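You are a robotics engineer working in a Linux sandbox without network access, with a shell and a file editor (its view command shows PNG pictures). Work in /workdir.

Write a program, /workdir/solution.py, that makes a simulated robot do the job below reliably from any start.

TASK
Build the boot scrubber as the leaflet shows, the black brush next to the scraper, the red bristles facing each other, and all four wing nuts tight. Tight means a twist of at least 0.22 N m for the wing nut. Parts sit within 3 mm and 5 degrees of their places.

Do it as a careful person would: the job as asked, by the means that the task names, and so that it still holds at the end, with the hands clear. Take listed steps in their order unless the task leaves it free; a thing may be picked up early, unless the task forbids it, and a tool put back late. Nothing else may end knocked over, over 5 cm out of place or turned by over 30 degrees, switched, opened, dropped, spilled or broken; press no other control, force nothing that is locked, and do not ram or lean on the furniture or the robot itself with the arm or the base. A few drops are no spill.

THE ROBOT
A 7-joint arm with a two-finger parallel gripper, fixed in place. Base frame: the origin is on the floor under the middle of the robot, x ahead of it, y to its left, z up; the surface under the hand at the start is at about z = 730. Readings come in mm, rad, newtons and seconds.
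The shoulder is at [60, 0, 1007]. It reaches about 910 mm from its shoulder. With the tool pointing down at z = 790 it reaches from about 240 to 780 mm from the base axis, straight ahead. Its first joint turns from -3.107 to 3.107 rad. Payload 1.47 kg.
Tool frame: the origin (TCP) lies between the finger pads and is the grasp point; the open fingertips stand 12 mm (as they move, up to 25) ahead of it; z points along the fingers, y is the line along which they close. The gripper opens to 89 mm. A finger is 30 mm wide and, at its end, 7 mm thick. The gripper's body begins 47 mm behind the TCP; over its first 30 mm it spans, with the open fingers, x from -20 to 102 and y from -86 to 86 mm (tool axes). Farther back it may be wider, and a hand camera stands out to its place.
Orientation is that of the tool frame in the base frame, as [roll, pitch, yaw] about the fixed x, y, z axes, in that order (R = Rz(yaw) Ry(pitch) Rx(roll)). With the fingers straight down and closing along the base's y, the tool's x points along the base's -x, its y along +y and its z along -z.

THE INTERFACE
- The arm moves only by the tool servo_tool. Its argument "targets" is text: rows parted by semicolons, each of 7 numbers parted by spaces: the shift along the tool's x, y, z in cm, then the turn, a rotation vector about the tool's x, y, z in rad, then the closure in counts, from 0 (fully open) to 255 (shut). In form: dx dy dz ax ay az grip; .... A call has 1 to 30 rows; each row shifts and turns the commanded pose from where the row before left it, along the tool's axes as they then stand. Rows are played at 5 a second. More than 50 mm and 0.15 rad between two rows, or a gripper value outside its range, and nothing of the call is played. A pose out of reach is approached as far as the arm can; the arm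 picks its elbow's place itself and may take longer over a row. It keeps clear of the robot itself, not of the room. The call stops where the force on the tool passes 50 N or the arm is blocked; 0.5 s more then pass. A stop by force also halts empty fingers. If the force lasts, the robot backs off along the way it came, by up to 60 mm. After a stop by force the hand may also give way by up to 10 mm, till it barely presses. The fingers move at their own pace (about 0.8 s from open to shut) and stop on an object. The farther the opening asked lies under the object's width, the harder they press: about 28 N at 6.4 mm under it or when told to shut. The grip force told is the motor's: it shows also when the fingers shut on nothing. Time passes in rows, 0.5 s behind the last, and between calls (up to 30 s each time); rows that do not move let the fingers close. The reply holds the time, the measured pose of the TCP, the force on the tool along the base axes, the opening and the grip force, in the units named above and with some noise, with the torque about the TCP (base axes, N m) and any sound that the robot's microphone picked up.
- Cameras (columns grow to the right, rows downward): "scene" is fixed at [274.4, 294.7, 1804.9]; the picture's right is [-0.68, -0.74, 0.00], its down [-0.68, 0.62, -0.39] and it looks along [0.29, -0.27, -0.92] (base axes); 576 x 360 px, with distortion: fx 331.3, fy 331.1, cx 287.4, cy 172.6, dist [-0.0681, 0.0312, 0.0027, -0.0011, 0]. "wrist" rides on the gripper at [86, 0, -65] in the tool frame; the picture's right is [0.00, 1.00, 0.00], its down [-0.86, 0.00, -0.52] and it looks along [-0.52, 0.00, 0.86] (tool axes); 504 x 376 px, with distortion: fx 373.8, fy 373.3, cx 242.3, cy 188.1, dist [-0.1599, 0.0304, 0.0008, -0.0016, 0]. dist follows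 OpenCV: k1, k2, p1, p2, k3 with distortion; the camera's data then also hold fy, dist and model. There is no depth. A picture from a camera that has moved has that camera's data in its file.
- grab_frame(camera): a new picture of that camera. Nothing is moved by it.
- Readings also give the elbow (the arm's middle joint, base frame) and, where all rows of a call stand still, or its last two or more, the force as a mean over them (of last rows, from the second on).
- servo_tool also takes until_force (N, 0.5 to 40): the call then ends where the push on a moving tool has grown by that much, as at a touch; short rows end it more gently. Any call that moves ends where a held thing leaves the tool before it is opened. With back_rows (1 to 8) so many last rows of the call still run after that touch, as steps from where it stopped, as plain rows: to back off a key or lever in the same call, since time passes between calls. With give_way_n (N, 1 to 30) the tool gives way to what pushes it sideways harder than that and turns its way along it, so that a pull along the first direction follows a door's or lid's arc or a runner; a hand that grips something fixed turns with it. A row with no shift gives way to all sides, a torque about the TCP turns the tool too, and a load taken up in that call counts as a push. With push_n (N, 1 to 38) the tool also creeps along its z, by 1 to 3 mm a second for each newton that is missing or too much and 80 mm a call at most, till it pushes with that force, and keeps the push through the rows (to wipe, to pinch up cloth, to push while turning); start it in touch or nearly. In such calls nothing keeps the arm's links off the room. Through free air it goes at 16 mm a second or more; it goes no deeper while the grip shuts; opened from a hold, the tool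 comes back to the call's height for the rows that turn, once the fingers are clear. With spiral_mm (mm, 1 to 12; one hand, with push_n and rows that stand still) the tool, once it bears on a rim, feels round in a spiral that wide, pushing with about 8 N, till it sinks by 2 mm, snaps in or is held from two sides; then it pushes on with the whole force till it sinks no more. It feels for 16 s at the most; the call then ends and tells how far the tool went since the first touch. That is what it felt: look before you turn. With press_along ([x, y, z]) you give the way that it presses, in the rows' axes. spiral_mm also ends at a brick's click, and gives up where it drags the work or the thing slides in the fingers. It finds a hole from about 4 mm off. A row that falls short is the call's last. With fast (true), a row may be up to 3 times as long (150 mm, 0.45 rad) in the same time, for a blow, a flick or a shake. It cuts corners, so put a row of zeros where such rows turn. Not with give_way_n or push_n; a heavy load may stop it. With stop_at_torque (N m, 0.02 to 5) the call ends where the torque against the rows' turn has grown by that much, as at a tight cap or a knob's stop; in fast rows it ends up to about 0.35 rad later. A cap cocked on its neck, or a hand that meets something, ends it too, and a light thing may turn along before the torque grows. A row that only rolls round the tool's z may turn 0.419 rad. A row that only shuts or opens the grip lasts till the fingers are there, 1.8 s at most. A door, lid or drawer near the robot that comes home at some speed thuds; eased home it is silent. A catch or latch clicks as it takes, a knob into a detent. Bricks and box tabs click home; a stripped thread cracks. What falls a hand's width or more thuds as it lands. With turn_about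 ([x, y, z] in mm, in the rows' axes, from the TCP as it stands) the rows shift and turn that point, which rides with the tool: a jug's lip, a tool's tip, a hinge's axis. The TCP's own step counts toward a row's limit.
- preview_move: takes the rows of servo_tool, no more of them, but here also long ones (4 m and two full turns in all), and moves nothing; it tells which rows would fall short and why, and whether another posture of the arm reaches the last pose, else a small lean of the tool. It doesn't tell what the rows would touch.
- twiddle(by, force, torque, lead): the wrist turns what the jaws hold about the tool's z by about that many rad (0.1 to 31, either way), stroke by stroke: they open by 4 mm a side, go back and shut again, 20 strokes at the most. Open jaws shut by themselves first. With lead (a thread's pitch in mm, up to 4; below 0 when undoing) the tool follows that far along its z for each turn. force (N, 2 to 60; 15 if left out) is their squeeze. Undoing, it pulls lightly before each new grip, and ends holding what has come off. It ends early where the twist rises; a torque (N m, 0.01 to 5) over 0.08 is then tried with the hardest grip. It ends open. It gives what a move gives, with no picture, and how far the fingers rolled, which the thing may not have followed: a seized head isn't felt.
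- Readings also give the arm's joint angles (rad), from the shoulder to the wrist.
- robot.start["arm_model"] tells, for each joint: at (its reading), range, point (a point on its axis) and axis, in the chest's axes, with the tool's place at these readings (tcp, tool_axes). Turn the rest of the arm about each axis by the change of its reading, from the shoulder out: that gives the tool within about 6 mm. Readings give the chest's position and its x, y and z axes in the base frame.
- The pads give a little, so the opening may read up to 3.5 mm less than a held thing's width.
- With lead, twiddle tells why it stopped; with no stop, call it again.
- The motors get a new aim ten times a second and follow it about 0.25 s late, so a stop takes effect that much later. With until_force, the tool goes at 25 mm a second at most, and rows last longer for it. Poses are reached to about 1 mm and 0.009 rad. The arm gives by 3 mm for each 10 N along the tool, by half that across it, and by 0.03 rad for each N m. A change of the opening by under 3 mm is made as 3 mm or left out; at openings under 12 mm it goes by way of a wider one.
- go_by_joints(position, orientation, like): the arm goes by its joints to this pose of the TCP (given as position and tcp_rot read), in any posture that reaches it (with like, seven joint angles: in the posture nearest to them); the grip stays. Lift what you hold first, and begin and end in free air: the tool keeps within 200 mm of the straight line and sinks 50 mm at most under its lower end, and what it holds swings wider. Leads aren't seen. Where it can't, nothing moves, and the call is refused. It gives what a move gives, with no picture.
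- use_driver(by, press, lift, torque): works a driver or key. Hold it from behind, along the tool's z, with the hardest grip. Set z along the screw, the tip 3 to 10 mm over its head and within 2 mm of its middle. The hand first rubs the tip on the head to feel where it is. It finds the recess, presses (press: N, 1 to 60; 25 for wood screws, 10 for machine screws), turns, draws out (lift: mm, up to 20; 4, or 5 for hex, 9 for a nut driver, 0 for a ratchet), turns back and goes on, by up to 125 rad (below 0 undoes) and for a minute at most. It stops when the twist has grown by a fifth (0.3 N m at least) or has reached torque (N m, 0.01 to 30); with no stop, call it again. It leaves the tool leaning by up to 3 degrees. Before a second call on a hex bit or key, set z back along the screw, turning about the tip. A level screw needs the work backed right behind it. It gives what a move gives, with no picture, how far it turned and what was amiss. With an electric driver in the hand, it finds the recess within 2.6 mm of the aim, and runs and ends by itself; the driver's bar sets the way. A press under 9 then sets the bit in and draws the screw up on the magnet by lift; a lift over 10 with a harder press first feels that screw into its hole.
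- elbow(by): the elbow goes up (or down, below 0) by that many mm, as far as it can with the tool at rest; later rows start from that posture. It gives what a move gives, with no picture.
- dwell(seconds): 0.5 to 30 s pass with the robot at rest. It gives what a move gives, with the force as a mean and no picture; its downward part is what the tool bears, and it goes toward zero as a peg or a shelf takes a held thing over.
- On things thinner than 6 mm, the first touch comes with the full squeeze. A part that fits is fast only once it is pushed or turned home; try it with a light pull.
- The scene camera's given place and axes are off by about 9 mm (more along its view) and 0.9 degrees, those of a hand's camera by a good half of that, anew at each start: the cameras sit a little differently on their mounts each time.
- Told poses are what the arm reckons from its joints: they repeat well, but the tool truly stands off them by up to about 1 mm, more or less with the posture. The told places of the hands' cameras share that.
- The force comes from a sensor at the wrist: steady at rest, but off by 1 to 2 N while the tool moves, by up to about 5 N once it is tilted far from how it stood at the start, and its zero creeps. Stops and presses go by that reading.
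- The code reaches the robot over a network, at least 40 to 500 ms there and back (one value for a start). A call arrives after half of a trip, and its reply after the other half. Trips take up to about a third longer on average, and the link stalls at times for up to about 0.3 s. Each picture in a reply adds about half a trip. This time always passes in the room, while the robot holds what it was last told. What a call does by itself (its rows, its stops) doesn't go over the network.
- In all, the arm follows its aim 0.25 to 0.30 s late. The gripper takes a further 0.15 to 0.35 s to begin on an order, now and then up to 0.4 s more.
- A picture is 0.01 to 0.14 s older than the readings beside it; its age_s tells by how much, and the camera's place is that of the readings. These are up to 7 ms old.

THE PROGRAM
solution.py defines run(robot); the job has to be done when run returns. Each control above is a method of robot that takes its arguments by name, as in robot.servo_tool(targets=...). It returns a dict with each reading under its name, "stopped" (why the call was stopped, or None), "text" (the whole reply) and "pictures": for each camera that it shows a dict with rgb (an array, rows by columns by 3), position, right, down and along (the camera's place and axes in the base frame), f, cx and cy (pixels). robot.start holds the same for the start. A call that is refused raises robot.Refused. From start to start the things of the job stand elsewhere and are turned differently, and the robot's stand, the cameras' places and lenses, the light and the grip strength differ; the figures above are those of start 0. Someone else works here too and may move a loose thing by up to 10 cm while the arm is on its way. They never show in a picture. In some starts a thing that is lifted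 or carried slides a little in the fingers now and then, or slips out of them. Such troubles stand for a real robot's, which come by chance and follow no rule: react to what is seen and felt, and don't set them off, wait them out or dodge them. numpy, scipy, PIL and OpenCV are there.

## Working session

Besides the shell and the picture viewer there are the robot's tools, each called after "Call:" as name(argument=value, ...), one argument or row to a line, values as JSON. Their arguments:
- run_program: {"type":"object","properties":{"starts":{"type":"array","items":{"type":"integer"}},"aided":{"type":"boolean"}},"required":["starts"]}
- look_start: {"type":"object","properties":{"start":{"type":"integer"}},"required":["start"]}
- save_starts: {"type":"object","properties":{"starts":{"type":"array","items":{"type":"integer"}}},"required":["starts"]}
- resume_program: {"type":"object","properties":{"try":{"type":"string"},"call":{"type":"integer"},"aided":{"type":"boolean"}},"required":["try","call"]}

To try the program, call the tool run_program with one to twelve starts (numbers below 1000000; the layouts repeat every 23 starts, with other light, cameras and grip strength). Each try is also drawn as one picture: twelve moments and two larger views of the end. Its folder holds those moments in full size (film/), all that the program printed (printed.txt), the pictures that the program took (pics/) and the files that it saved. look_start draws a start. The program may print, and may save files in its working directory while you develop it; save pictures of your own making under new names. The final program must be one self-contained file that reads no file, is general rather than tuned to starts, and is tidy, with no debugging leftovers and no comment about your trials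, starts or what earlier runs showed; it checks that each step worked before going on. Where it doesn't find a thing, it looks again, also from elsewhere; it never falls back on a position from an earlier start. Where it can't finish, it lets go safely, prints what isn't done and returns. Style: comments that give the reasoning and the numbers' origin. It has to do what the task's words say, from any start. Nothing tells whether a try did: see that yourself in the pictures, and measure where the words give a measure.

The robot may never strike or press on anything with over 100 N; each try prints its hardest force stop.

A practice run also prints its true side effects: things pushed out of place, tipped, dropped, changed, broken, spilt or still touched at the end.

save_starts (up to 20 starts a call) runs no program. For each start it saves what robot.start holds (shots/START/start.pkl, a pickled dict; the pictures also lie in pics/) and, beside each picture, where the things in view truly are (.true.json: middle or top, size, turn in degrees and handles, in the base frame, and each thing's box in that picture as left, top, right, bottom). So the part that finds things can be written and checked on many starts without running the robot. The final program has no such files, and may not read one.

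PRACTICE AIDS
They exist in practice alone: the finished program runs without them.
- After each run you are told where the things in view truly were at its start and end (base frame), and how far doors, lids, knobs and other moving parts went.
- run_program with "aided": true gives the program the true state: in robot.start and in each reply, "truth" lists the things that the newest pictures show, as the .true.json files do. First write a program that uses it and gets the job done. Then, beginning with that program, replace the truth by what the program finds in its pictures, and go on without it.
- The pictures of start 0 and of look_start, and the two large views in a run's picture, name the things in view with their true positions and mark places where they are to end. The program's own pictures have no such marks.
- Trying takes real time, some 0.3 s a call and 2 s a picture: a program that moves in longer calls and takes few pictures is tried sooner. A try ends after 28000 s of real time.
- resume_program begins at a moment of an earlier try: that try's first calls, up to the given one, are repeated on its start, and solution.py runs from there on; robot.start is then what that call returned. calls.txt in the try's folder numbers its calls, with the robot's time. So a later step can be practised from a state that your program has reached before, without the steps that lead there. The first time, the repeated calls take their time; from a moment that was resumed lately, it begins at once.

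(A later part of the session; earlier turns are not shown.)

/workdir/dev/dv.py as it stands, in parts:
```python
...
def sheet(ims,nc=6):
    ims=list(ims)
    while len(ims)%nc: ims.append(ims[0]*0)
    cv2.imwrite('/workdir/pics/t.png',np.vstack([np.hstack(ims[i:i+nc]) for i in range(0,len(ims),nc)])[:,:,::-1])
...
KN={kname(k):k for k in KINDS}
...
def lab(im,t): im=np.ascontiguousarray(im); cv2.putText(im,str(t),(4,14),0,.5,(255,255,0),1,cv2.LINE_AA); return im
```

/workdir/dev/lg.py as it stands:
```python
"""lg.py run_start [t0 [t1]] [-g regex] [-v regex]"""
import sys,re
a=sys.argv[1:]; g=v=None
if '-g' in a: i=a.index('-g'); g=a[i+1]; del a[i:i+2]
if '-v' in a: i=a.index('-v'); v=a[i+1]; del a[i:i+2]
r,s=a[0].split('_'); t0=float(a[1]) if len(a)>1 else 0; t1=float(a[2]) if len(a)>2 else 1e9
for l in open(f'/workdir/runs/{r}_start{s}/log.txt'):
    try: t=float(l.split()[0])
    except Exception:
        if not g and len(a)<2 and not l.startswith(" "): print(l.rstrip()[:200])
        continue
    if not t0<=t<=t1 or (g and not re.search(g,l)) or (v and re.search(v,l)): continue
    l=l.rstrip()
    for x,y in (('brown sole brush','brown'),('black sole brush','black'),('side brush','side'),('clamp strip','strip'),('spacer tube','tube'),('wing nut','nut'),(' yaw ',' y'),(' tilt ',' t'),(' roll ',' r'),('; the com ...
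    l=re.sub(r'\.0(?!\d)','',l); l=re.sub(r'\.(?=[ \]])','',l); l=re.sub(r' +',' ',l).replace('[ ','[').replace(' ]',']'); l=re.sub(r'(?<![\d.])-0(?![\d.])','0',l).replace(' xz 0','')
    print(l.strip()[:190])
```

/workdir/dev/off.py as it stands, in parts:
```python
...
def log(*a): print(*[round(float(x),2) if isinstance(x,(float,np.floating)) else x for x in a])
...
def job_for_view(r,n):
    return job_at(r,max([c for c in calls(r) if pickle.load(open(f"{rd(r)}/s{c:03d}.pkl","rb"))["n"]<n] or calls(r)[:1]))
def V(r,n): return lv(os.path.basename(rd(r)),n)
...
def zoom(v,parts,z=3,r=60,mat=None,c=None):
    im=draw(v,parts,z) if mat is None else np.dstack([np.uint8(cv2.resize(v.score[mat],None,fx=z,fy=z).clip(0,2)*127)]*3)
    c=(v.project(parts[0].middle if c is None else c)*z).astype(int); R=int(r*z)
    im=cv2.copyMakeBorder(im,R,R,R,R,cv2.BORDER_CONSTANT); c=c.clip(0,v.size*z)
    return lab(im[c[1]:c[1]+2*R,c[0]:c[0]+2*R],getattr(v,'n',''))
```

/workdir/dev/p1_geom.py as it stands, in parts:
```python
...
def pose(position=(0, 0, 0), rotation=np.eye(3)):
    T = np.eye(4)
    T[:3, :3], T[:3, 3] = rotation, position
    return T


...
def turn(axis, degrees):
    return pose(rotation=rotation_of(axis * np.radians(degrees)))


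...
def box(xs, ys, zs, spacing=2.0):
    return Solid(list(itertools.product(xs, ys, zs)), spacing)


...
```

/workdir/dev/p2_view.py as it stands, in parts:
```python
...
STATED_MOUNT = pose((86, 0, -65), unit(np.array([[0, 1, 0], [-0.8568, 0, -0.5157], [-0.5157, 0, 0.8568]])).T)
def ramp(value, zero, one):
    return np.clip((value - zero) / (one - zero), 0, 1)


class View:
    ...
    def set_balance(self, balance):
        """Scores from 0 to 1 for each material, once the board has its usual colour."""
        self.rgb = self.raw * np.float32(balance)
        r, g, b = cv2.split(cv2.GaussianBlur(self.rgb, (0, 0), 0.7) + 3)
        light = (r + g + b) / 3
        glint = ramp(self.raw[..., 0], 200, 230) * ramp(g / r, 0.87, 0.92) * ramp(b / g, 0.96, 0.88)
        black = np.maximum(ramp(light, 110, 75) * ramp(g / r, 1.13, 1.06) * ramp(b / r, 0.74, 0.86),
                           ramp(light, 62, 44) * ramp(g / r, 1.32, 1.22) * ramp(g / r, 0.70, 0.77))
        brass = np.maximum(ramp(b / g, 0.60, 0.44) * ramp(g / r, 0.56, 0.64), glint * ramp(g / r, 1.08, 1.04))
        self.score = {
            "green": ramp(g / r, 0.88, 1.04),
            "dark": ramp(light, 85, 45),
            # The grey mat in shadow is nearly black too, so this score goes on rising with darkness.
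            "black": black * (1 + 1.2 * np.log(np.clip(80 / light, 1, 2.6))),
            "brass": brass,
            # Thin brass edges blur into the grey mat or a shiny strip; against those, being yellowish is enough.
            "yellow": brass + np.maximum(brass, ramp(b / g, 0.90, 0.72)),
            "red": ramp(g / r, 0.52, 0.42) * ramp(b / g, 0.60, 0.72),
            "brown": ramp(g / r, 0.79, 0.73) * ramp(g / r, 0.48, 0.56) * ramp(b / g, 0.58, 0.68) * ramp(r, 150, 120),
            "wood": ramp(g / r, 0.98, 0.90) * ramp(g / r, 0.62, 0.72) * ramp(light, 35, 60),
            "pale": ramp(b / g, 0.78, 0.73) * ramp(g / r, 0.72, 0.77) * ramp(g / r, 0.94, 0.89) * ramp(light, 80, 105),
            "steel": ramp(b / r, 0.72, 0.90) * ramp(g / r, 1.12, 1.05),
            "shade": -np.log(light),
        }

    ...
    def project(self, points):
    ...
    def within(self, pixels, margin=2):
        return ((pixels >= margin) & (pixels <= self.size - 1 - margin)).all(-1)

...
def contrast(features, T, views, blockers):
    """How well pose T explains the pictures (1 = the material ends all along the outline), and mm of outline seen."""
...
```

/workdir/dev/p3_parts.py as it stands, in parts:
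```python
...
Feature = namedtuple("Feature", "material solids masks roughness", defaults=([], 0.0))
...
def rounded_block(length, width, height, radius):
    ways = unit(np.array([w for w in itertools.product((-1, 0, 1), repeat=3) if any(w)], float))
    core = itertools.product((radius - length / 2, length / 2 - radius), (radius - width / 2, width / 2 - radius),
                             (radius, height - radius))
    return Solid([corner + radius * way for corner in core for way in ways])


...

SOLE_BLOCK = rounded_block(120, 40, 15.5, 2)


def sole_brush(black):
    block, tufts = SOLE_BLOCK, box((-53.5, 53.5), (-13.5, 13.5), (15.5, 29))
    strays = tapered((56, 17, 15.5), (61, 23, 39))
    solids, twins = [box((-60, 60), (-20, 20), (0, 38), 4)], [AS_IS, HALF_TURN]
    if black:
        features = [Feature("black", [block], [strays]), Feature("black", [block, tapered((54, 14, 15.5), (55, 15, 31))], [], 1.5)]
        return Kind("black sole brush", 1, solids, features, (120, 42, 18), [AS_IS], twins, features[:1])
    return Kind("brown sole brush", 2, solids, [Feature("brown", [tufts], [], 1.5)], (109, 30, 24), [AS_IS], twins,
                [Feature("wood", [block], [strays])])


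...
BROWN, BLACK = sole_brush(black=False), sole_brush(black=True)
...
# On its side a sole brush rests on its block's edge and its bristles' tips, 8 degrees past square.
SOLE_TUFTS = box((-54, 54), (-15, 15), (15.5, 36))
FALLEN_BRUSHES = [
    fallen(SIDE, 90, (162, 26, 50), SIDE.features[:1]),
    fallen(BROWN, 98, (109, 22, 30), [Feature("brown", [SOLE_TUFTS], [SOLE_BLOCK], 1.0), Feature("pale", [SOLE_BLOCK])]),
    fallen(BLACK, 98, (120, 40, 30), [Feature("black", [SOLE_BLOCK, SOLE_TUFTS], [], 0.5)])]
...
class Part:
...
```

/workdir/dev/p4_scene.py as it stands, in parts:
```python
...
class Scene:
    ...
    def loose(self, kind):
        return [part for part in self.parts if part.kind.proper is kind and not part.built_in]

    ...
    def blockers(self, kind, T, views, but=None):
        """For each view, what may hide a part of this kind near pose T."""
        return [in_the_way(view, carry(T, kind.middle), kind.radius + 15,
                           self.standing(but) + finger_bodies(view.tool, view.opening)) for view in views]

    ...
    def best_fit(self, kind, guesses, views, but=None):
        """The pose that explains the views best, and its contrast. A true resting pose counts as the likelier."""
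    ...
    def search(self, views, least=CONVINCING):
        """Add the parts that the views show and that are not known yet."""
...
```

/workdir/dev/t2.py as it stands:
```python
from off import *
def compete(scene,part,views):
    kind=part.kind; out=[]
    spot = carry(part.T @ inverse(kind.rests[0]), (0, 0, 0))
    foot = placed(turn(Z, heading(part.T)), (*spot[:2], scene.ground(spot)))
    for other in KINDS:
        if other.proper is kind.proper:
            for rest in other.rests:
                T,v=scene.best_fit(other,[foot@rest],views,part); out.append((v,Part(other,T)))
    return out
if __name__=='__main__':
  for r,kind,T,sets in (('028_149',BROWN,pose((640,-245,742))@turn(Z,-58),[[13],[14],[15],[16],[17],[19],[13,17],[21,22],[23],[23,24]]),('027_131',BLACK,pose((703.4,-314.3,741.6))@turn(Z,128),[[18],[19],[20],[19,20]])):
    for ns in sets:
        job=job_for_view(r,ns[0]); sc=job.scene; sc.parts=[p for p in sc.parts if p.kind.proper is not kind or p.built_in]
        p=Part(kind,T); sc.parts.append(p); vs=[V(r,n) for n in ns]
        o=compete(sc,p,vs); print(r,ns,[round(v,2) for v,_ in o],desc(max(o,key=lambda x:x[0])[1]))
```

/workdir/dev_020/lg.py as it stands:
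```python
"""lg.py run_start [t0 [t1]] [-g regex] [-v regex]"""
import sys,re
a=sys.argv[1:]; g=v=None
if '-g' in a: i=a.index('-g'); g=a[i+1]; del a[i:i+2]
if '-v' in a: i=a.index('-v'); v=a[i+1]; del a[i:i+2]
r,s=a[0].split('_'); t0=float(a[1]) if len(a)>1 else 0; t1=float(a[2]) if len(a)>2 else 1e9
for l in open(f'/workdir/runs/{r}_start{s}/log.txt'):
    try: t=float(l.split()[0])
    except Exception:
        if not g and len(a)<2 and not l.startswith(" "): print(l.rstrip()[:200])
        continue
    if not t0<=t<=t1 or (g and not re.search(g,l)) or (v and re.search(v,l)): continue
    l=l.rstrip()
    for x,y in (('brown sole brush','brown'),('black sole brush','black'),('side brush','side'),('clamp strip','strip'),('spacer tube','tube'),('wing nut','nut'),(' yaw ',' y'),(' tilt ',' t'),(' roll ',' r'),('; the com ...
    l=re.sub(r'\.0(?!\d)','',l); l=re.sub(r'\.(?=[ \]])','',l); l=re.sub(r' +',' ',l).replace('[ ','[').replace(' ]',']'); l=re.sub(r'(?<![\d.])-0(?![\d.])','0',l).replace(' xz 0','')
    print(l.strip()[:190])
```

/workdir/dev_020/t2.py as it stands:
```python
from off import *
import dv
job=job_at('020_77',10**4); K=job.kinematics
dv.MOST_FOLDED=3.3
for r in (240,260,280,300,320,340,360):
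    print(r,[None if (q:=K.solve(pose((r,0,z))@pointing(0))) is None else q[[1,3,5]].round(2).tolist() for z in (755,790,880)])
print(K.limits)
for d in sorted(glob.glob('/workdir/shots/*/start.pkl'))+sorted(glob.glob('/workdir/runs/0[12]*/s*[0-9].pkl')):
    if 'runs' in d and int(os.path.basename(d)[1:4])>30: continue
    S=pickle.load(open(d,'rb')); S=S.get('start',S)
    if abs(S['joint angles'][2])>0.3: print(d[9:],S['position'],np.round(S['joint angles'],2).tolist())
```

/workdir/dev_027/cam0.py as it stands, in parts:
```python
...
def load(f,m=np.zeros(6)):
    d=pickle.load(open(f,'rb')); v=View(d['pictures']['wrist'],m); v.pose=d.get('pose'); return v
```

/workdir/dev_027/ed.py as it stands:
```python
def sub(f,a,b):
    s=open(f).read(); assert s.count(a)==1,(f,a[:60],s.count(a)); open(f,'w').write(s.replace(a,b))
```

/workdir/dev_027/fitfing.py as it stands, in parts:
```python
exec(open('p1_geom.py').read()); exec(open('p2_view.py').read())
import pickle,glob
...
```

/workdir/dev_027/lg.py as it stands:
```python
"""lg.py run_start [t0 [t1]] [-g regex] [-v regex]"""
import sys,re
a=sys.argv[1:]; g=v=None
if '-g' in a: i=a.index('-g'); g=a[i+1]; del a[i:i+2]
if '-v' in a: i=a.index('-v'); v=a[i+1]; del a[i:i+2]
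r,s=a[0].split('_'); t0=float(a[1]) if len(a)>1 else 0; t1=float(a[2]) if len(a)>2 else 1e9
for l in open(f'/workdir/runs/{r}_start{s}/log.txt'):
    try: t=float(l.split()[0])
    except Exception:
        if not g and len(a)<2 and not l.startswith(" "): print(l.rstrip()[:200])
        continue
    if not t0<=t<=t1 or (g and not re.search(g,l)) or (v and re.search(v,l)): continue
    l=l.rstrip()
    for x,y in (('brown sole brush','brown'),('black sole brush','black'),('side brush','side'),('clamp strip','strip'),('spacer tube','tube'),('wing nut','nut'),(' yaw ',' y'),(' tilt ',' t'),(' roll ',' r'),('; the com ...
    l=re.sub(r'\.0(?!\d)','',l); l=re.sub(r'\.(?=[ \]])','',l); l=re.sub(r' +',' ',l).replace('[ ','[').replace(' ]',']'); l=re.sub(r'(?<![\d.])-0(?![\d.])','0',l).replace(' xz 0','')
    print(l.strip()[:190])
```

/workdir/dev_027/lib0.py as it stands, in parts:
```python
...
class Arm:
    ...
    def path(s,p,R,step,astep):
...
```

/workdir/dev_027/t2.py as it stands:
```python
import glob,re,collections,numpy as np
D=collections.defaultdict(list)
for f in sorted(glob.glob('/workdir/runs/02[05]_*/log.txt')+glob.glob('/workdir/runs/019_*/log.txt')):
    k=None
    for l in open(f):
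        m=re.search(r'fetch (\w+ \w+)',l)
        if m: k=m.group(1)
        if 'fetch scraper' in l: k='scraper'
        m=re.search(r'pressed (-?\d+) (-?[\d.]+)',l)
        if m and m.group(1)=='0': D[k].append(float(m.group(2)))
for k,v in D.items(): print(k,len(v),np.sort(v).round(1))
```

```bash
cd /workdir/dev; cat > e1.py <<'EOF'
from ed import sub
sub('p2_view.py','''ramp(b / g, 0.78, 0.73) * ramp(g / r, 0.72, 0.77) * ramp(g / r, 0.94, 0.89) * ramp(light, 80, 105),''','''ramp(b / g - light / 1300, 0.66, 0.61) * ramp(g / r, 0.72, 0.77) * ramp(g / r, 0.94, 0.89),''')
EOF
python3 e1.py; python3 t2.py; cat > t13.py <<'EOF'
from t2 import *
res={}
for d in sorted(glob.glob('/workdir/runs/%s*'%sys.argv[1])):
    r=os.path.basename(d).replace('start','')
    prev=None
    for l in open(d+'/log.txt'):
        if ' fetch ' in l: prev=None
        m=re.search(r'seen (\d+) (brown sole brush|black sole brush|side brush|scraper) \[(.*?)\] yaw (\S+) tilt (\S+)',l)
        if not m or (r=='027_131' and int(m[1])>17): continue
        n=int(m[1]); job=job_for_view(r,n); sc=job.scene; kind=KN[m[2]]; mid=np.array(m[3].split(),float)
        if not sc.loose(kind): continue
        p=min(sc.loose(kind),key=lambda p:np.linalg.norm(p.middle-mid)); v=V(r,n)
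        p.T=next((q.T for q in v.parts if q.kind is kind and np.linalg.norm(q.middle-mid)<1),p.T)
        vs=([prev] if prev else [])+[v]; prev=v
        T,val=sc.best_fit(kind,[p.T],vs,p)
        o=compete(sc,p,vs); up=max([val]+[x for x,q in o if q.kind is kind]); fl=max(x for x,q in o if q.kind is not kind)
        res.setdefault(kind.name,[]).append((up,fl))
        if fl>up-0.05: print(r,n,len(vs),kind.name,'tilt',m[5],round(up,2),round(fl,2),flush=True)
for k,v in res.items(): v=np.array(v); print(k,len(v),'margin pct',np.percentile(v[:,0]-v[:,1],(0,5,50)))
EOF
(time python3 t13.py 025 > /tmp/a.txt 2>&1 &  python3 t13.py 027 > /tmp/b.txt 2>&1; wait); cat /tmp/a.txt /tmp/b.txt
```

```text
028_149 [13] [0.45, 0.32, 0.77] brown sole brush/98 [ 635.9 -247.   762.1] yaw 122 tilt 0 xz -0 v 0
028_149 [14] [0.5, 0.3, 0.7] brown sole brush/98 [ 636.4 -246.3  761.8] yaw 123 tilt 0 xz 0 v 0
028_149 [15] [0.43, 0.34, 0.73] brown sole brush/98 [ 635.3 -245.9  762.1] yaw 122 tilt 0 xz -0 v 0
028_149 [16] [0.48, 0.34, 0.77] brown sole brush/98 [ 636.1 -246.9  762. ] yaw 122 tilt 0 xz 0 v 0
028_149 [17] [0.44, 0.25, 0.54] brown sole brush/98 [ 636.3 -246.9  762. ] yaw 123 tilt 0 xz 0 v 0
028_149 [19] [0.46, 0.34, 0.64] brown sole brush/98 [ 634.4 -247.6  761.9] yaw 123 tilt 0 xz -0 v 0
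028_149 [13, 17] [0.43, 0.28, 0.62] brown sole brush/98 [ 636.1 -246.8  761.8] yaw 123 tilt 0 xz 0 v 0
028_149 [21, 22] [0.47, 0.18, 0.61] brown sole brush/98 [ 636.6 -246.3  761.7] yaw 123 tilt 0 xz -0 v 0
028_149 [23] [0.48, 0.34, 0.63] brown sole brush/98 [ 636.2 -246.8  762. ] yaw 122 tilt 0 xz -0 v 0
028_149 [23, 24] [0.44, 0.29, 0.71] brown sole brush/98 [ 635.7 -247.2  763.1] yaw 123 tilt 3 xz -3 v 0
027_131 [18] [0.79, 0.62, 0.93] black sole brush/98 [ 705.3 -318.8  761.6] yaw -52 tilt 0 xz 0 v 0
027_131 [19] [0.72, 0.68, 0.94] black sole brush/98 [ 705.5 -318.6  761.5] yaw -52 tilt 0 xz 0 v 0
027_131 [20] [0.72, 0.71, 0.93] black sole brush/98 [ 706.1 -320.   761.8] yaw -53 tilt 0 xz -0 v 0
027_131 [19, 20] [0.7, 0.52, 0.92] black sole brush/98 [ 705.6 -318.9  761.3] yaw -52 tilt 0 xz 0 v 0
025_100 52 2 side brush tilt 0 0.91 0.86
brown sole brush 42 margin pct [0.44 0.45 0.6 ]
black sole brush 48 margin pct [0.1  0.16 0.21]
scraper 11 margin pct [0.78 0.81 0.96]
side brush 25 margin pct [0.05 0.31 0.42]
027_121 46 1 side brush tilt 0 0.94 0.92
027_122 18 1 black sole brush tilt 0 0.54 0.74
brown sole brush 37 margin pct [0.36 0.48 0.57]
black sole brush 45 margin pct [-0.21  0.13  0.21]
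scraper 11 margin pct [0.85 0.89 0.96]
side brush 26 margin pct [0.02 0.12 0.42]
real	1m31.913s
user	1m23.833s
sys	0m0.281s
```

```bash
cd /workdir/dev; python3 lg.py 027_122 120 200 -g "black|TROUBLE" | head; cat > t3.py <<'EOF'
from t2 import *
ims=[]
for r,kind,T,sets in (('028_149',BROWN,pose((640,-245,742))@turn(Z,-58),[[13],[15],[17],[23]]),):
    for ns in sets:
        job=job_for_view(r,ns[0]); sc=job.scene; sc.parts=[p for p in sc.parts if p.kind.proper is not kind or p.built_in]
        p=Part(kind,T); sc.parts.append(p); vs=[V(r,n) for n in ns]
        o=compete(sc,p,vs); q=max(o,key=lambda x:x[0])[1]
        print([contrast([f],q.T,vs,sc.blockers(q.kind,q.T,vs,p)) for f in q.kind.features])
        ims+=[zoom(vs[0],[q],1.5,130)]+[zoom(vs[0],[q],1.5,130,m) for m in ('pale','brown')]
v=V('027_122',18); ims.append(zoom(v,[p for p in v.parts if p.kind is BLACK],1.5,130))
sheet(ims,5)
EOF
python3 t3.py
```

```text
122.1 fetch black [858.7 -243.9 756.2] y133 t6 xz 6 call 62
126.2 seen 18 black [866 -237.9 750] y129 t0 [0.54 0.54] | [880 -258 749] y130 t0
131.1 seen 19 black [881.4 -256.3 752.6] y129 t3 [0.91 0.85] | [880 -258 749] y130 t0
138.8 TROUBLE no clear way was found
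145.8 in hand 20 [0 0 0] [0] w 33.9 black [404.1 -17.7 880.8] y-131 t0 | [405 -19 879] y-131 t10
152.6 fetch black [404 -18.1 754.1] y-131 t0 call 79
159.8 seen 22 black [405.6 -18 750.3] y-129 t0 [0.92 0.95] | [405 -19 749] y-129 t0
164.2 seen 23 black [405.3 -18.4 750.4] y-129 t0 [0.91 0.88] | [405 -19 749] y-129 t0
177.3 in hand 24 [0.3 0.1 0] [72 0.57] w 40 black [623.2 42.9 880.6] y90 t0 | [623 41 879] y90 t0
[(0.7886733412742615, 172.0), (0.7621463537216187, 348.0)]Traceback (most recent call last):
  File "/workdir/dev/t3.py", line 9, in <module>
    ims+=[zoom(vs[0],[q],1.5,130)]+[zoom(vs[0],[q],1.5,130,m) for m in ('pale','brown')]
          ~~~~^^^^^^^^^^^^^^^^^^^
  File "/workdir/dev/off.py", line 32, in zoom
    return lab(im[c[1]:c[1]+2*R,c[0]:c[0]+2*R],getattr(v,'n',''))
               ~~^^^^^^^^^^^^^^^^^^^^^^^^^^^^^
TypeError: slice indices must be integers or None or have an __index__ method
```

View /workdir/pics/t.png

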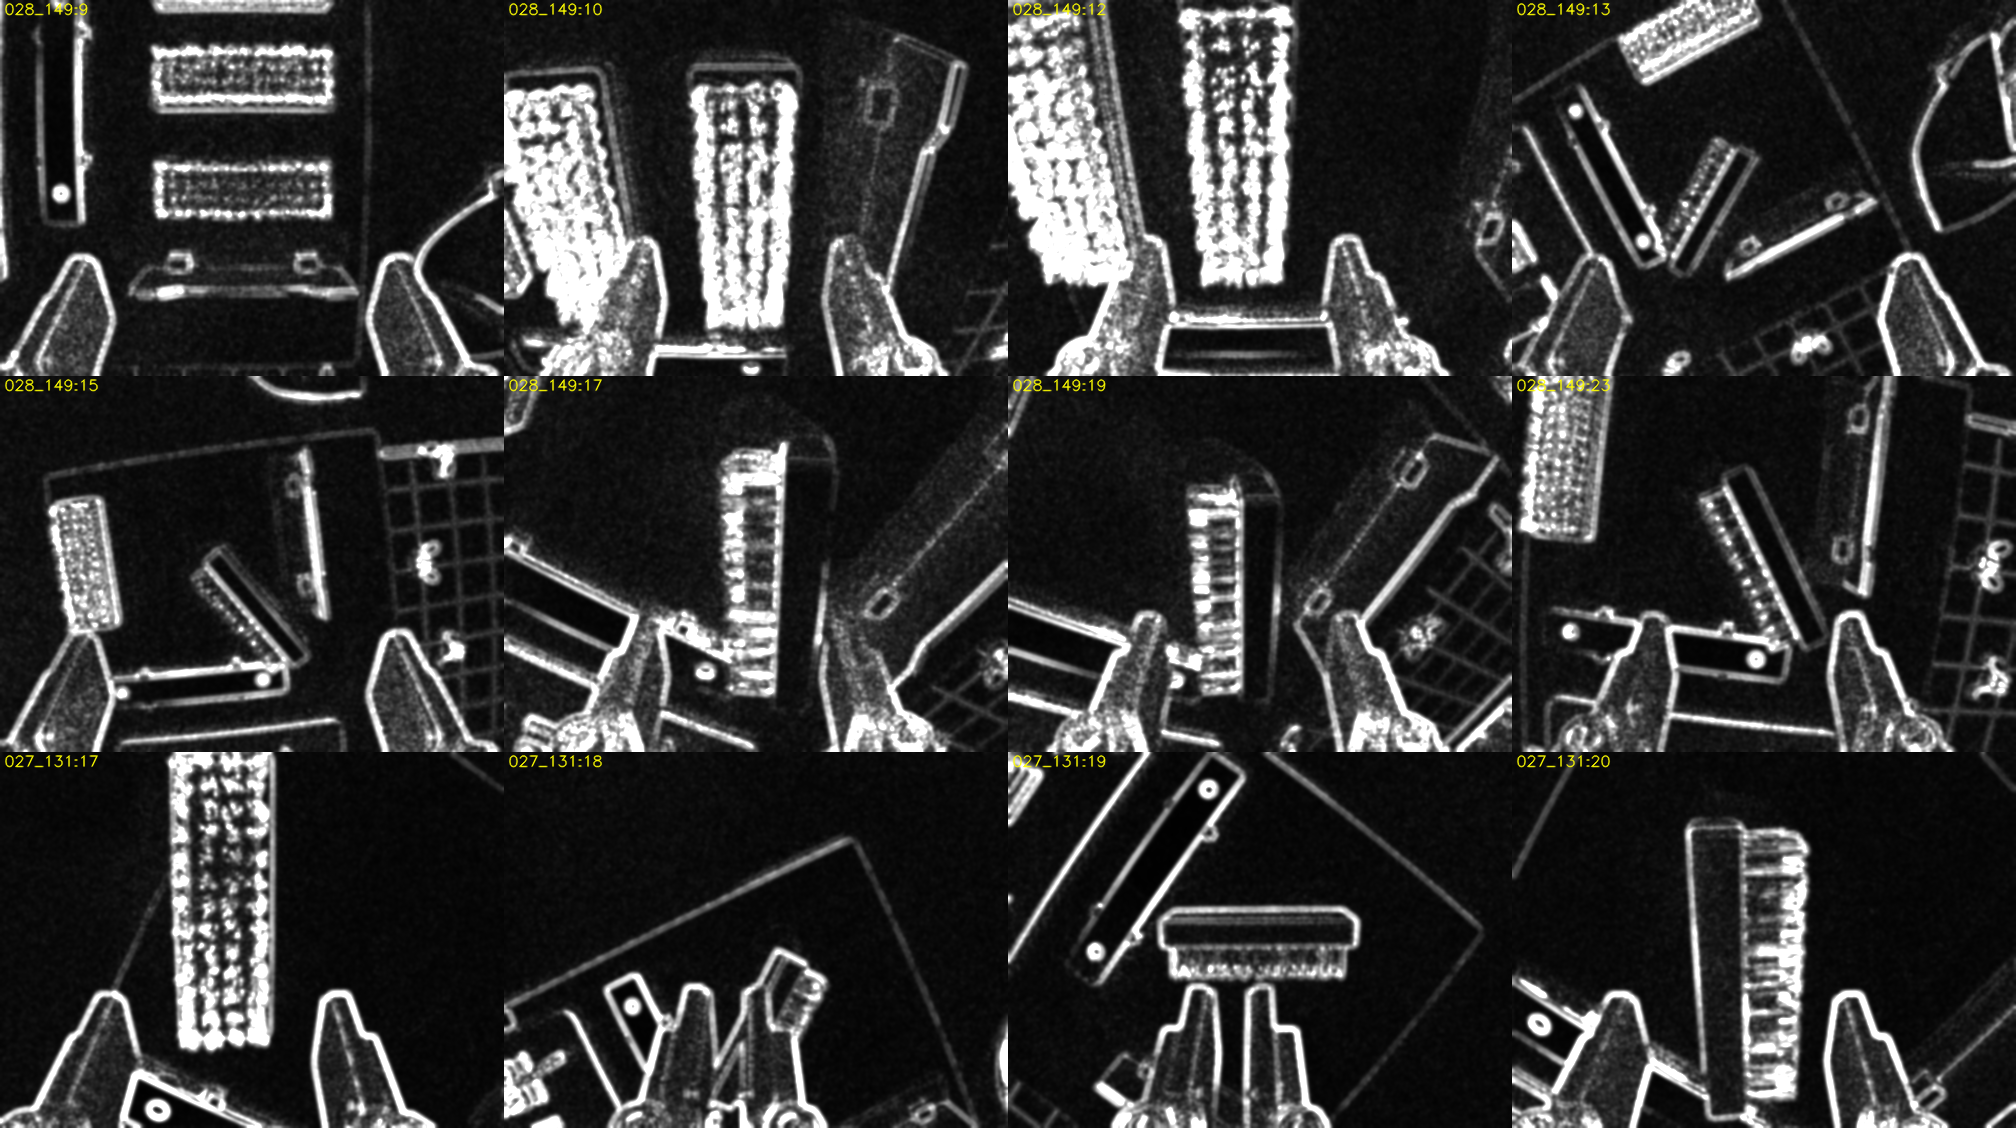

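```bash
cd /workdir/dev; sed -i 's/,1.5,130/,1,130/g; /027_122/d; s/sheet(ims,5)/sheet(ims,6)/' t3.py; python3 t3.py
```

```text
[(0.7886733412742615, 172.0), (0.7621463537216187, 348.0)]
[(0.7530421018600464, 168.0), (0.714015543460846, 348.0)]
[(0.755462110042572, 178.0), (0.43061113357543945, 348.0)]
[(0.8061550259590149, 148.0), (0.5525804758071899, 350.0)]
```

View /workdir/pics/t.png

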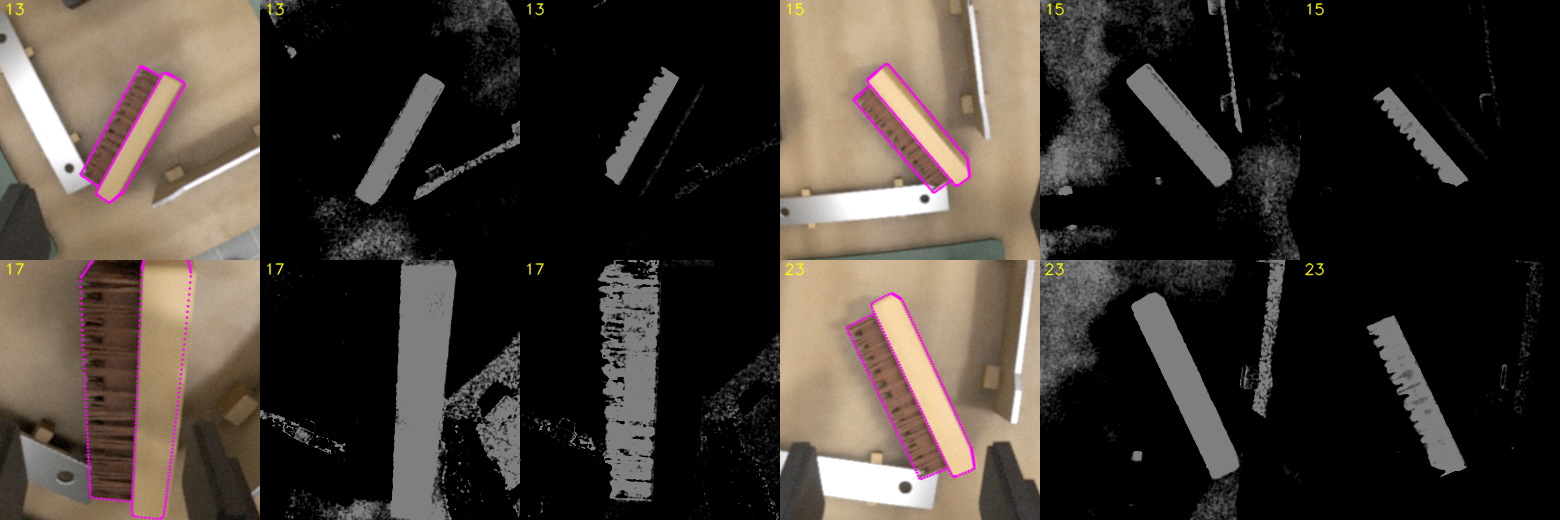

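```bash
cd /workdir/dev; cat > e1.py <<'EOF'
from ed import sub
sub('p3_parts.py','''SOLE_BLOCK = rounded_block(120, 40, 15.5, 2)


def sole_brush(black):
    block, tufts = SOLE_BLOCK, box(''','''def sole_brush(black):
    block, tufts = rounded_block(120, 40, 15.5, 2), box(''')
sub('p3_parts.py','''SOLE_TUFTS = box((-54, 54), (-15, 15), (15.5, 36))''','''SOLE_BLOCK, SOLE_TUFTS = rounded_block(120, 40, 17.5, 2), box((-54, 54), (-15, 15), (17.5, 37))''')
sub('p3_parts.py','''Feature("pale", [SOLE_BLOCK])''','''Feature("pale", [SOLE_BLOCK], [], 0.5)''')
EOF
python3 e1.py; python3 t2.py; python3 lg.py 028_149 330 1200 -g "scraper|TOPPLE|pictures|TROUBLE" | head -20;  python3 lg.py 028_140 0 1200 -g "scraper|TOPPLE|pictures|TROUBLE|scoop|put down" | head -40
```

```text
028_149 [13] [0.45, 0.32, 0.91] brown sole brush/98 [ 634.5 -247.9  762. ] yaw 123 tilt 0 xz 0 v 0
028_149 [14] [0.5, 0.31, 0.93] brown sole brush/98 [ 634.9 -247.4  761.8] yaw 123 tilt 0 xz -0 v 0
028_149 [15] [0.43, 0.34, 0.88] brown sole brush/98 [ 634.6 -247.2  762. ] yaw 123 tilt 0 xz -0 v 0
028_149 [16] [0.48, 0.34, 0.93] brown sole brush/98 [ 634.5 -248.   762. ] yaw 122 tilt 0 xz 0 v 0
028_149 [17] [0.44, 0.26, 0.72] brown sole brush/98 [ 634.6 -247.7  761.9] yaw 123 tilt 0 xz 0 v 0
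028_149 [19] [0.46, 0.34, 0.56] brown sole brush/98 [ 634.8 -247.8  762.1] yaw 123 tilt 0 xz -0 v 0
028_149 [13, 17] [0.43, 0.28, 0.81] brown sole brush/98 [ 634.5 -247.8  761.8] yaw 123 tilt 0 xz 0 v 0
028_149 [21, 22] [0.47, 0.18, 0.77] brown sole brush/98 [ 634.8 -247.2  761.6] yaw 123 tilt 0 xz 0 v 0
028_149 [23] [0.48, 0.34, 0.94] brown sole brush/98 [ 634.7 -247.7  761.8] yaw 122 tilt 0 xz -0 v 0
028_149 [23, 24] [0.44, 0.3, 0.83] brown sole brush/98 [ 634.7 -247.7  761.6] yaw 123 tilt 0 xz -0 v 0
027_131 [18] [0.79, 0.65, 0.92] black sole brush/98 [ 705.3 -318.7  761.5] yaw -52 tilt 0 xz 0 v 0
027_131 [19] [0.72, 0.57, 0.92] black sole brush/98 [ 705.5 -318.6  761.5] yaw -52 tilt 0 xz 0 v 0
027_131 [20] [0.72, 0.65, 0.93] black sole brush/98 [ 705.7 -319.2  761.5] yaw -52 tilt 0 xz 0 v 0
027_131 [19, 20] [0.7, 0.5, 0.93] black sole brush/98 [ 705.7 -319.   761.3] yaw -52 tilt 0 xz 0 v 0
339.4 TROUBLE the hand cannot get at it
379.7 TROUBLE it does not sit in its place
429.4 TROUBLE it does not sit in its place
482.9 seen 68 scraper [574 -307.7 765.4] y90 t0 [0.99 0.99] | [573 -309 766] y-90 t0
489.8 TOPPLE scraper [574 -307.7 765.4] y90 t0 35 up 3 y-132 t0 r35
514 pictures [69 70 71 72] | [388 -62 732] y-131 t90
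741.5 found scraper/270 [278.6 -142.9 774.1] y95 t67 xz -12 0.54 | [388 -62 732] y-131 t90
741.5 fetch scraper/270 [278.6 -142.9 774.1] y95 t67 xz -12 call 361
754.8 TROUBLE no clear way was found
754.8 fetch scraper/270 [278.6 -142.9 774.1] y95 t67 xz -12 call 367
754.8 TROUBLE no clear way was found
754.8 fetch scraper/270 [278.6 -142.9 774.1] y95 t67 xz -12 call 367
762.7 not confirmed 108 scraper/270 [278.6 -142.9 774.1] y95 t67 xz -12 [0.32 0.31] | [388 -62 732] y-131 t90
762.7 TROUBLE it is not where it was
1031.3 found scraper/270 [469.8 -308.8 733] y90 t0 0.66 | [388 -62 732] y-131 t90
1031.3 fetch scraper/270 [469.8 -308.8 733] y90 t0 call 453
1031.3 TROUBLE the hand cannot get at it
1031.3 fetch scraper/270 [469.8 -308.8 733] y90 t0 call 453
1047 not confirmed 149 scraper/270 [469.8 -308.8 733] y90 t0 [0.37 0.43] | [388 -62 732] y-131 t90
1047 TROUBLE it is not where it was
28.2 found scraper [571.6 -258.3 765.1] y90 t0 0.87 | [573 -259 766] y-90 t0
95.2 TOPPLE brown [704.9 -258 760.6] y90 t0 -82 up 66.92 y-10 t1 r-82
95.2 TEST TROUBLE no clear way was found
105.1 put down dz 0.17 True
169.4 TEST TROUBLE a move was stopped (row 5: the held thing left the tool)
171.8 TEST TROUBLE min() iterable argument is empty
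201.9 put down dz 0.24 True
249.3 seen 28 scraper [571.8 -258.8 765.1] y90 t0 [0.98 0.98] | [573 -259 766] y-90 t0
257.1 TOPPLE scraper [571.8 -258.8 765.1] y90 t0 35 up 3 y-47 t8 r-35
283.7 pictures [29 30 31 32] | [669 -240 743] y138 t90
285.2 found scraper/270 [668.9 -238.8 743.1] y138 t0 0.93 | [669 -240 743] y138 t90
285.2 fetch scraper/270 [668.9 -238.8 743.1] y138 t0 call 145
290.6 seen 34 scraper/270 [668.4 -238.5 743.1] y138 t0 [0.84 0.84] | [669 -240 743] y138 t90
302 TROUBLE a move was stopped (the held thing left the tool)
508.4 found scraper [432.3 662.4 754.7] y0 t31 xz 1 0.51 | [649 16 788] y173 t90
508.4 fetch scraper [432.3 662.4 754.7] y0 t31 xz 1 call 221
508.4 TROUBLE the hand cannot get at it
508.4 fetch scraper [432.3 662.4 754.7] y0 t31 xz 1 call 221
517.6 TROUBLE a move was stopped (the force on the tool passed its limit at 71 N (the readings are from after the stop))
517.6 fetch scraper [432.3 662.4 754.7] y0 t31 xz 1 call 224
520.4 TROUBLE a move was stopped (the force on the tool passed its limit at 66 N (the readings are from after the stop))
520.4 fetch scraper [432.3 662.4 754.7] y0 t31 xz 1 call 226
524.5 TROUBLE a move was stopped (the force on the tool passed its limit at 62 N (the readings are from after the stop))
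524.5 fetch scraper [432.3 662.4 754.7] y0 t31 xz 1 call 229
525.7 not confirmed 70 scraper [432.3 662.4 754.7] y0 t31 xz 1 [0 0] | [649 16 788] y173 t90
525.7 TROUBLE it is not where it was
805.1 found scraper/270 [300.7 -270.4 787.7] y-91 t7 xz -3 0.61 | [649 16 788] y173 t90
805.1 fetch scraper/270 [300.7 -270.4 787.7] y-91 t7 xz -3 call 325
813.8 not confirmed 118 scraper/270 [300.7 -270.4 787.7] y-91 t7 xz -3 [0.5 0.5] | [649 16 788] y173 t90
813.8 TROUBLE it is not where it was
1058.5 found scraper/270 [467.6 -260.6 732.6] y90 t0 0.51 | [649 16 788] y173 t90
1058.5 fetch scraper/270 [467.6 -260.6 732.6] y90 t0 call 405
1058.5 TROUBLE the hand cannot get at it
1058.5 fetch scraper/270 [467.6 -260.6 732.6] y90 t0 call 405
1073.6 not confirmed 158 scraper/270 [467.6 -260.6 732.6] y90 t0 [0.35 0.38] | [649 16 788] y173 t90
1073.6 TROUBLE it is not where it was
```

```bash
cd /workdir/dev; cat > t3.py <<'EOF'
from off import *
ims=[]
for r,c,ns in (('028_149',(388,-62,732),range(69,100)),('028_140',(649,16,788),range(35,66))):
    c=np.array(c,float); k=0
    for n in ns:
        v=V(r,n)
        if v.within(v.project(c),40) and k<9:
            k+=1; ims.append(zoom(v,[],1,130,None,c))
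sheet(ims,6)
EOF
python3 t3.py; python3 lg.py 028_149 330 480
```

```text
330.2 base checked 0.93 [-0.1 2.3 0 0 0 -0.3]
330.2 fetch black [624.4 -6.4 773] y-90 t0 call 191
339.4 ways up 0.72 [0.71 0.69 0.71]
339.4 seen 50 black [624.7 -7.6 768.3] y-90 t0 [0.72 0.69] | [623 -7 771] y90 t4
339.4 TROUBLE the hand cannot get at it
339.4 fetch black [624.7 -7.6 768.3] y-90 t0 call 195
347.3 ways up 0.84 [0.84 0.71 0.66]
347.3 seen 52 black [621.9 -7.7 768.2] y-91 t0 [0.84 0.86] | [623 -7 771] y90 t4
353.6 ways up 0.83 [0.83 0.63 0.72]
353.6 seen 53 black [622.1 -3.4 768.2] y-91 t0 [0.83 0.75] | [623 -7 771] y90 t4
357.2 plan final y89 t10 r0 w 40 50 cost 77.5 -> [623.7 -4.5 749] y-90 t10 r0
361.3 grip 40.1 off [0.6 1.3 -1.1] f [1.9 -0.8 1.5]
367.6 in hand 54 DOUBT [0 0 0] [72 0.21 0.2] w 40.1 black [624 -4.5 900.6] y90 t0 | [623 -4 904] y-90 t4
374 lowered [0.6 0.2 1] drop 0 f [-0.6 0.1 -0.7]
379.7 pressed 0 6.56 f [-0.8 0.3 0.7]
379.7 TROUBLE it does not sit in its place
392.3 base checked 0.93 [-0.1 -0.2 0 0 0 -0.1]
392.3 fetch black [624.3 -4.2 769] y90 t0 call 224
400.9 ways up 0.84 [0.84 0.7 0.67]
400.9 seen 59 black [622.2 -4.5 768.1] y91 t0 [0.84 0.8] | [623 -5 771] y-90 t4
407.6 ways up 0.71 [0.62 0.56 0.68]
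407.6 seen 60 black [622.9 -5.1 768.3] y91 t0 [0.71 0.66] | [623 -5 771] y-90 t4
407.6 plan final y-89 t10 r0 w 40 50 cost 77.5 -> [623.7 -4.5 749] y-90 t10 r0
414.5 grip 40.1 off [-0.6 -0.8 -0.4] f [1.8 0.3 0.5]
416.9 in hand 61 DOUBT [0 0 0] [68 0.16 0.25] w 40.1 black [624.1 -4.1 880.8] y90 t0 | [624 -3 884] y-91 t4
423.4 lowered [0.7 0.2 1] drop 0 f [-0.8 0.2 -0.6]
429.4 pressed 0 6.46 f [-0.8 0.3 1]
429.4 TROUBLE it does not sit in its place
442.1 base checked 0.93 [-0.2 -0.1 0 0 0 0]
442.1 fetch black [624.4 -4.3 769] y90 t0 call 252
445.2 ways up 0.7 [0.7 0.73 0.72]
445.2 seen 65 black [624.4 -4.2 768.2] y90 t0 [0.7 0.7] | [623 -4 772] y-90 t4
450.8 ways up 0.72 [0.71 0.67 0.76]
450.8 seen 66 black [624 -0.1 768.4] y89 t0 [0.72 0.73] | [623 -4 772] y-90 t4
454.9 plan final y89 t0 r0 w 40 50 cost 81.9 -> [623.7 -4.5 749] y-90 t0 r0
459.2 grip 40.1 off [0.3 0.8 0.1] f [-0.4 -0.1 0.6]
465.3 in hand 67 [0 0 0] [0] w 40.1 black [624.1 -4.6 881] y-90 t0 | [624 -4 884] y90 t4
471.4 lowered [0.3 -0.4 1.3] drop 0 f [-0.3 -0.4 -0.5]
477.7 pressed 0 0.72 f [-0.9 0.4 1.2]
```

View /workdir/pics/t.png

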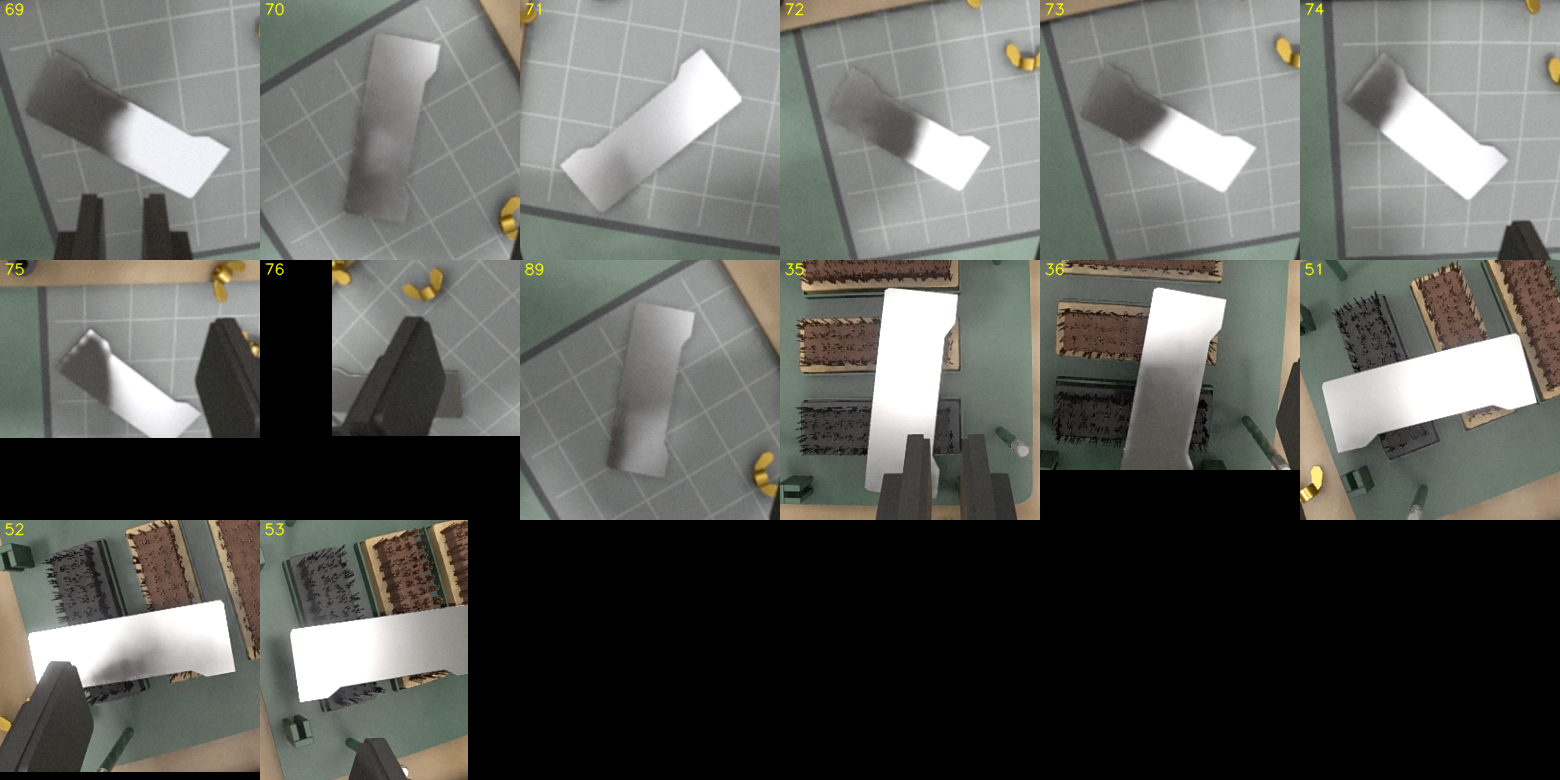

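```bash
cd /workdir; ls shots | tr '\n' ' '; cat > dev/t3.py <<'EOF'
import json,glob,numpy as np
seen={}
for d in sorted(glob.glob('/workdir/shots/*')):
    L=[]
    for f in glob.glob(d+'/pics/*scene*.true.json')+glob.glob(d+'/*scene*.true.json'):
        L=json.load(open(f))
    if isinstance(L,dict): L=[v for v in L.values() if isinstance(v,list)][0]
    if not L: continue
    b=[t for t in L if 'base' in t['name']][0]
    k='centre' if 'centre' in b else 'middle'
    out=[]
    for t in L:
        if not any(w in t['name'] for w in ('brush','scraper','tube','strip','nut','base','board')):
            c=t.get(k) or t.get('top'); out.append(f"{t['name'][:12]}({c[0]:.0f},{c[1]-b[k][1]:.0f}){[int(x) for x in t.get('size',[])]}".replace(' ',''))
    print(d.split('/')[-1],' '.join(out))
print(L[0])
EOF
python3 dev/t3.py | cut -c1-330
```

```text
0 1 10 11 12 13 14 15 16 17 18 19 2 20 21 22 23 24 25 3 4 46 47 5 6 7 8 9 Traceback (most recent call last):
  File "/workdir/dev/t3.py", line 9, in <module>
    b=[t for t in L if 'base' in t['name']][0]
      ~~~~~~~~~~~~~~~~~~~~~~~~~~~~~~~~~~~~~^^^
IndexError: list index out of range
```

```bash
cd /workdir; ls shots/0 shots/0/*/; python3 -c "
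import json,glob
f=glob.glob('/workdir/shots/0/**/*scene*.true.json',recursive=True)[0]
L=json.load(open(f)); print(type(L)); 
for t in (L if isinstance(L,list) else L['things']): print(str(t)[:170])
"
```

```text
shots/0:
pics
start.pkl

shots/0/pics/:
000_scene.json
000_scene.png
000_scene.true.json
000_wrist.json
000_wrist.png
000_wrist.true.json
<class 'dict'>
{'name': 'black sole brush', 'centre': [802.0, -286.0, 760.0], 'size': [120.0, 40.0, 38.0], 'yaw': 32.0, 'tilt': 0, 'foot_top_z': [741.0, 779.0], 'box': [283, 86, 316, 10
{'name': 'brown sole brush', 'centre': [706.0, -309.0, 760.0], 'size': [120.0, 40.0, 38.0], 'yaw': -90.0, 'tilt': 0, 'foot_top_z': [741.0, 779.0], 'box': [306, 92, 336, 1
{'name': 'brown sole brush', 'centre': [634.0, -309.0, 760.0], 'size': [120.0, 40.0, 38.0], 'yaw': -90.0, 'tilt': 0, 'foot_top_z': [741.0, 779.0], 'box': [320, 104, 350, 
{'name': 'mud scraper', 'centre': [573.0, -309.0, 766.0], 'size': [140.0, 4.0, 50.0], 'yaw': -90.0, 'tilt': 0, 'foot_top_z': [741.0, 791.0], 'box': [334, 111, 362, 142]}
{'name': 'side brush', 'centre': [698.0, 337.0, 758.0], 'size': [57.0, 184.0, 34.0], 'yaw': -90.0, 'tilt': 0, 'foot_top_z': [741.0, 775.0], 'box': [162, 197, 210, 249]}
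{'name': 'clamp strip', 'centre': [698.0, 163.0, 751.0], 'size': [28.0, 180.0, 3.0], 'yaw': -90.0, 'tilt': 0, 'foot_top_z': [750.0, 753.0], 'box': [209, 167, 248, 208]}
{'name': 'side brush', 'centre': [698.0, 245.0, 758.0], 'size': [57.0, 184.0, 34.0], 'yaw': -90.0, 'tilt': 0, 'foot_top_z': [741.0, 775.0], 'box': [184, 179, 232, 229]}
{'name': 'clamp strip', 'centre': [698.0, -181.0, 751.0], 'size': [28.0, 180.0, 3.0], 'yaw': -90.0, 'tilt': 0, 'foot_top_z': [750.0, 753.0], 'box': [280, 111, 319, 146]}
{'name': 'spacer tube', 'centre': [552.0, 324.0, 759.0], 'size': [20.0, 20.0, 36.0], 'yaw': -169.0, 'tilt': 0, 'foot_top_z': [741.0, 777.0], 'box': [213, 247, 222, 255]}
{'name': 'spacer tube', 'centre': [533.0, 290.0, 759.0], 'size': [20.0, 20.0, 36.0], 'yaw': -90.0, 'tilt': 0, 'foot_top_z': [741.0, 777.0], 'box': [226, 244, 234, 252]}
{'name': 'spacer tube', 'centre': [524.0, 27.0, 759.0], 'size': [20.0, 20.0, 36.0], 'yaw': -95.0, 'tilt': 0, 'foot_top_z': [741.0, 777.0], 'box': [288, 191, 294, 200]}
{'name': 'spacer tube', 'centre': [571.0, 246.0, 759.0], 'size': [20.0, 20.0, 36.0], 'yaw': -4.0, 'tilt': 0, 'foot_top_z': [741.0, 777.0], 'box': [229, 225, 236, 234]}
{'name': 'wing nut', 'centre': [432.0, -208.0, 738.0], 'size': [39.0, 16.0, 21.0], 'yaw': 16.0, 'tilt': 90, 'foot_top_z': [730.0, 746.0], 'box': [352, 167, 363, 176]}
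{'name': 'wing nut', 'centre': [483.0, -239.0, 739.0], 'size': [39.0, 16.0, 21.0], 'yaw': 168.0, 'tilt': 86, 'foot_top_z': [723.0, 754.0], 'box': [348, 153, 356, 163]}
{'name': 'wing nut', 'centre': [449.0, -323.0, 738.0], 'size': [39.0, 16.0, 21.0], 'yaw': 27.0, 'tilt': 90, 'foot_top_z': [730.0, 746.0], 'box': [369, 146, 380, 153]}
{'name': 'wing nut', 'centre': [467.0, -380.0, 738.0], 'size': [39.0, 16.0, 21.0], 'yaw': -81.0, 'tilt': 90, 'foot_top_z': [730.0, 746.0], 'box': [376, 134, 385, 142]}
```

```bash
cd /workdir/dev; cat > t3.py <<'EOF'
from off import *
import json
ims=[]
for s in list(range(0,23,2)):
    d=f'/workdir/shots/{s}'; S=pickle.load(open(d+'/start.pkl','rb')); p=S['pictures']['scene']
    L=json.load(open(d+'/pics/000_scene.true.json'))['things']; y0=[t for t in L if 'scraper' in t['name']][0]['centre'][1]+300
    v=View(p,89,STATED_MOUNT,np.ones(3))
    gx=np.arange(1100,150,-3.5); gy=np.arange(850,-850,-3.5)+y0
    P=np.stack([*np.meshgrid(gx,gy,indexing='ij'),np.full((len(gx),len(gy)),730.)],-1)
    u=np.float32(v.project(P)); im=np.uint8(cv2.remap(v.raw,u[...,0],u[...,1],cv2.INTER_LINEAR))
    for y in (-620,-500,500,620): cv2.line(im,(int((850-y)/3.5),0),(int((850-y)/3.5),999),(255,0,255),1)
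    cv2.line(im,(0,int((1100-293)/3.5)),(999,int((1100-293)/3.5)),(255,0,255),1)
    ims.append(lab(im,s))
sheet(ims,4)
EOF
python3 t3.py
```

```text
(no output)
```

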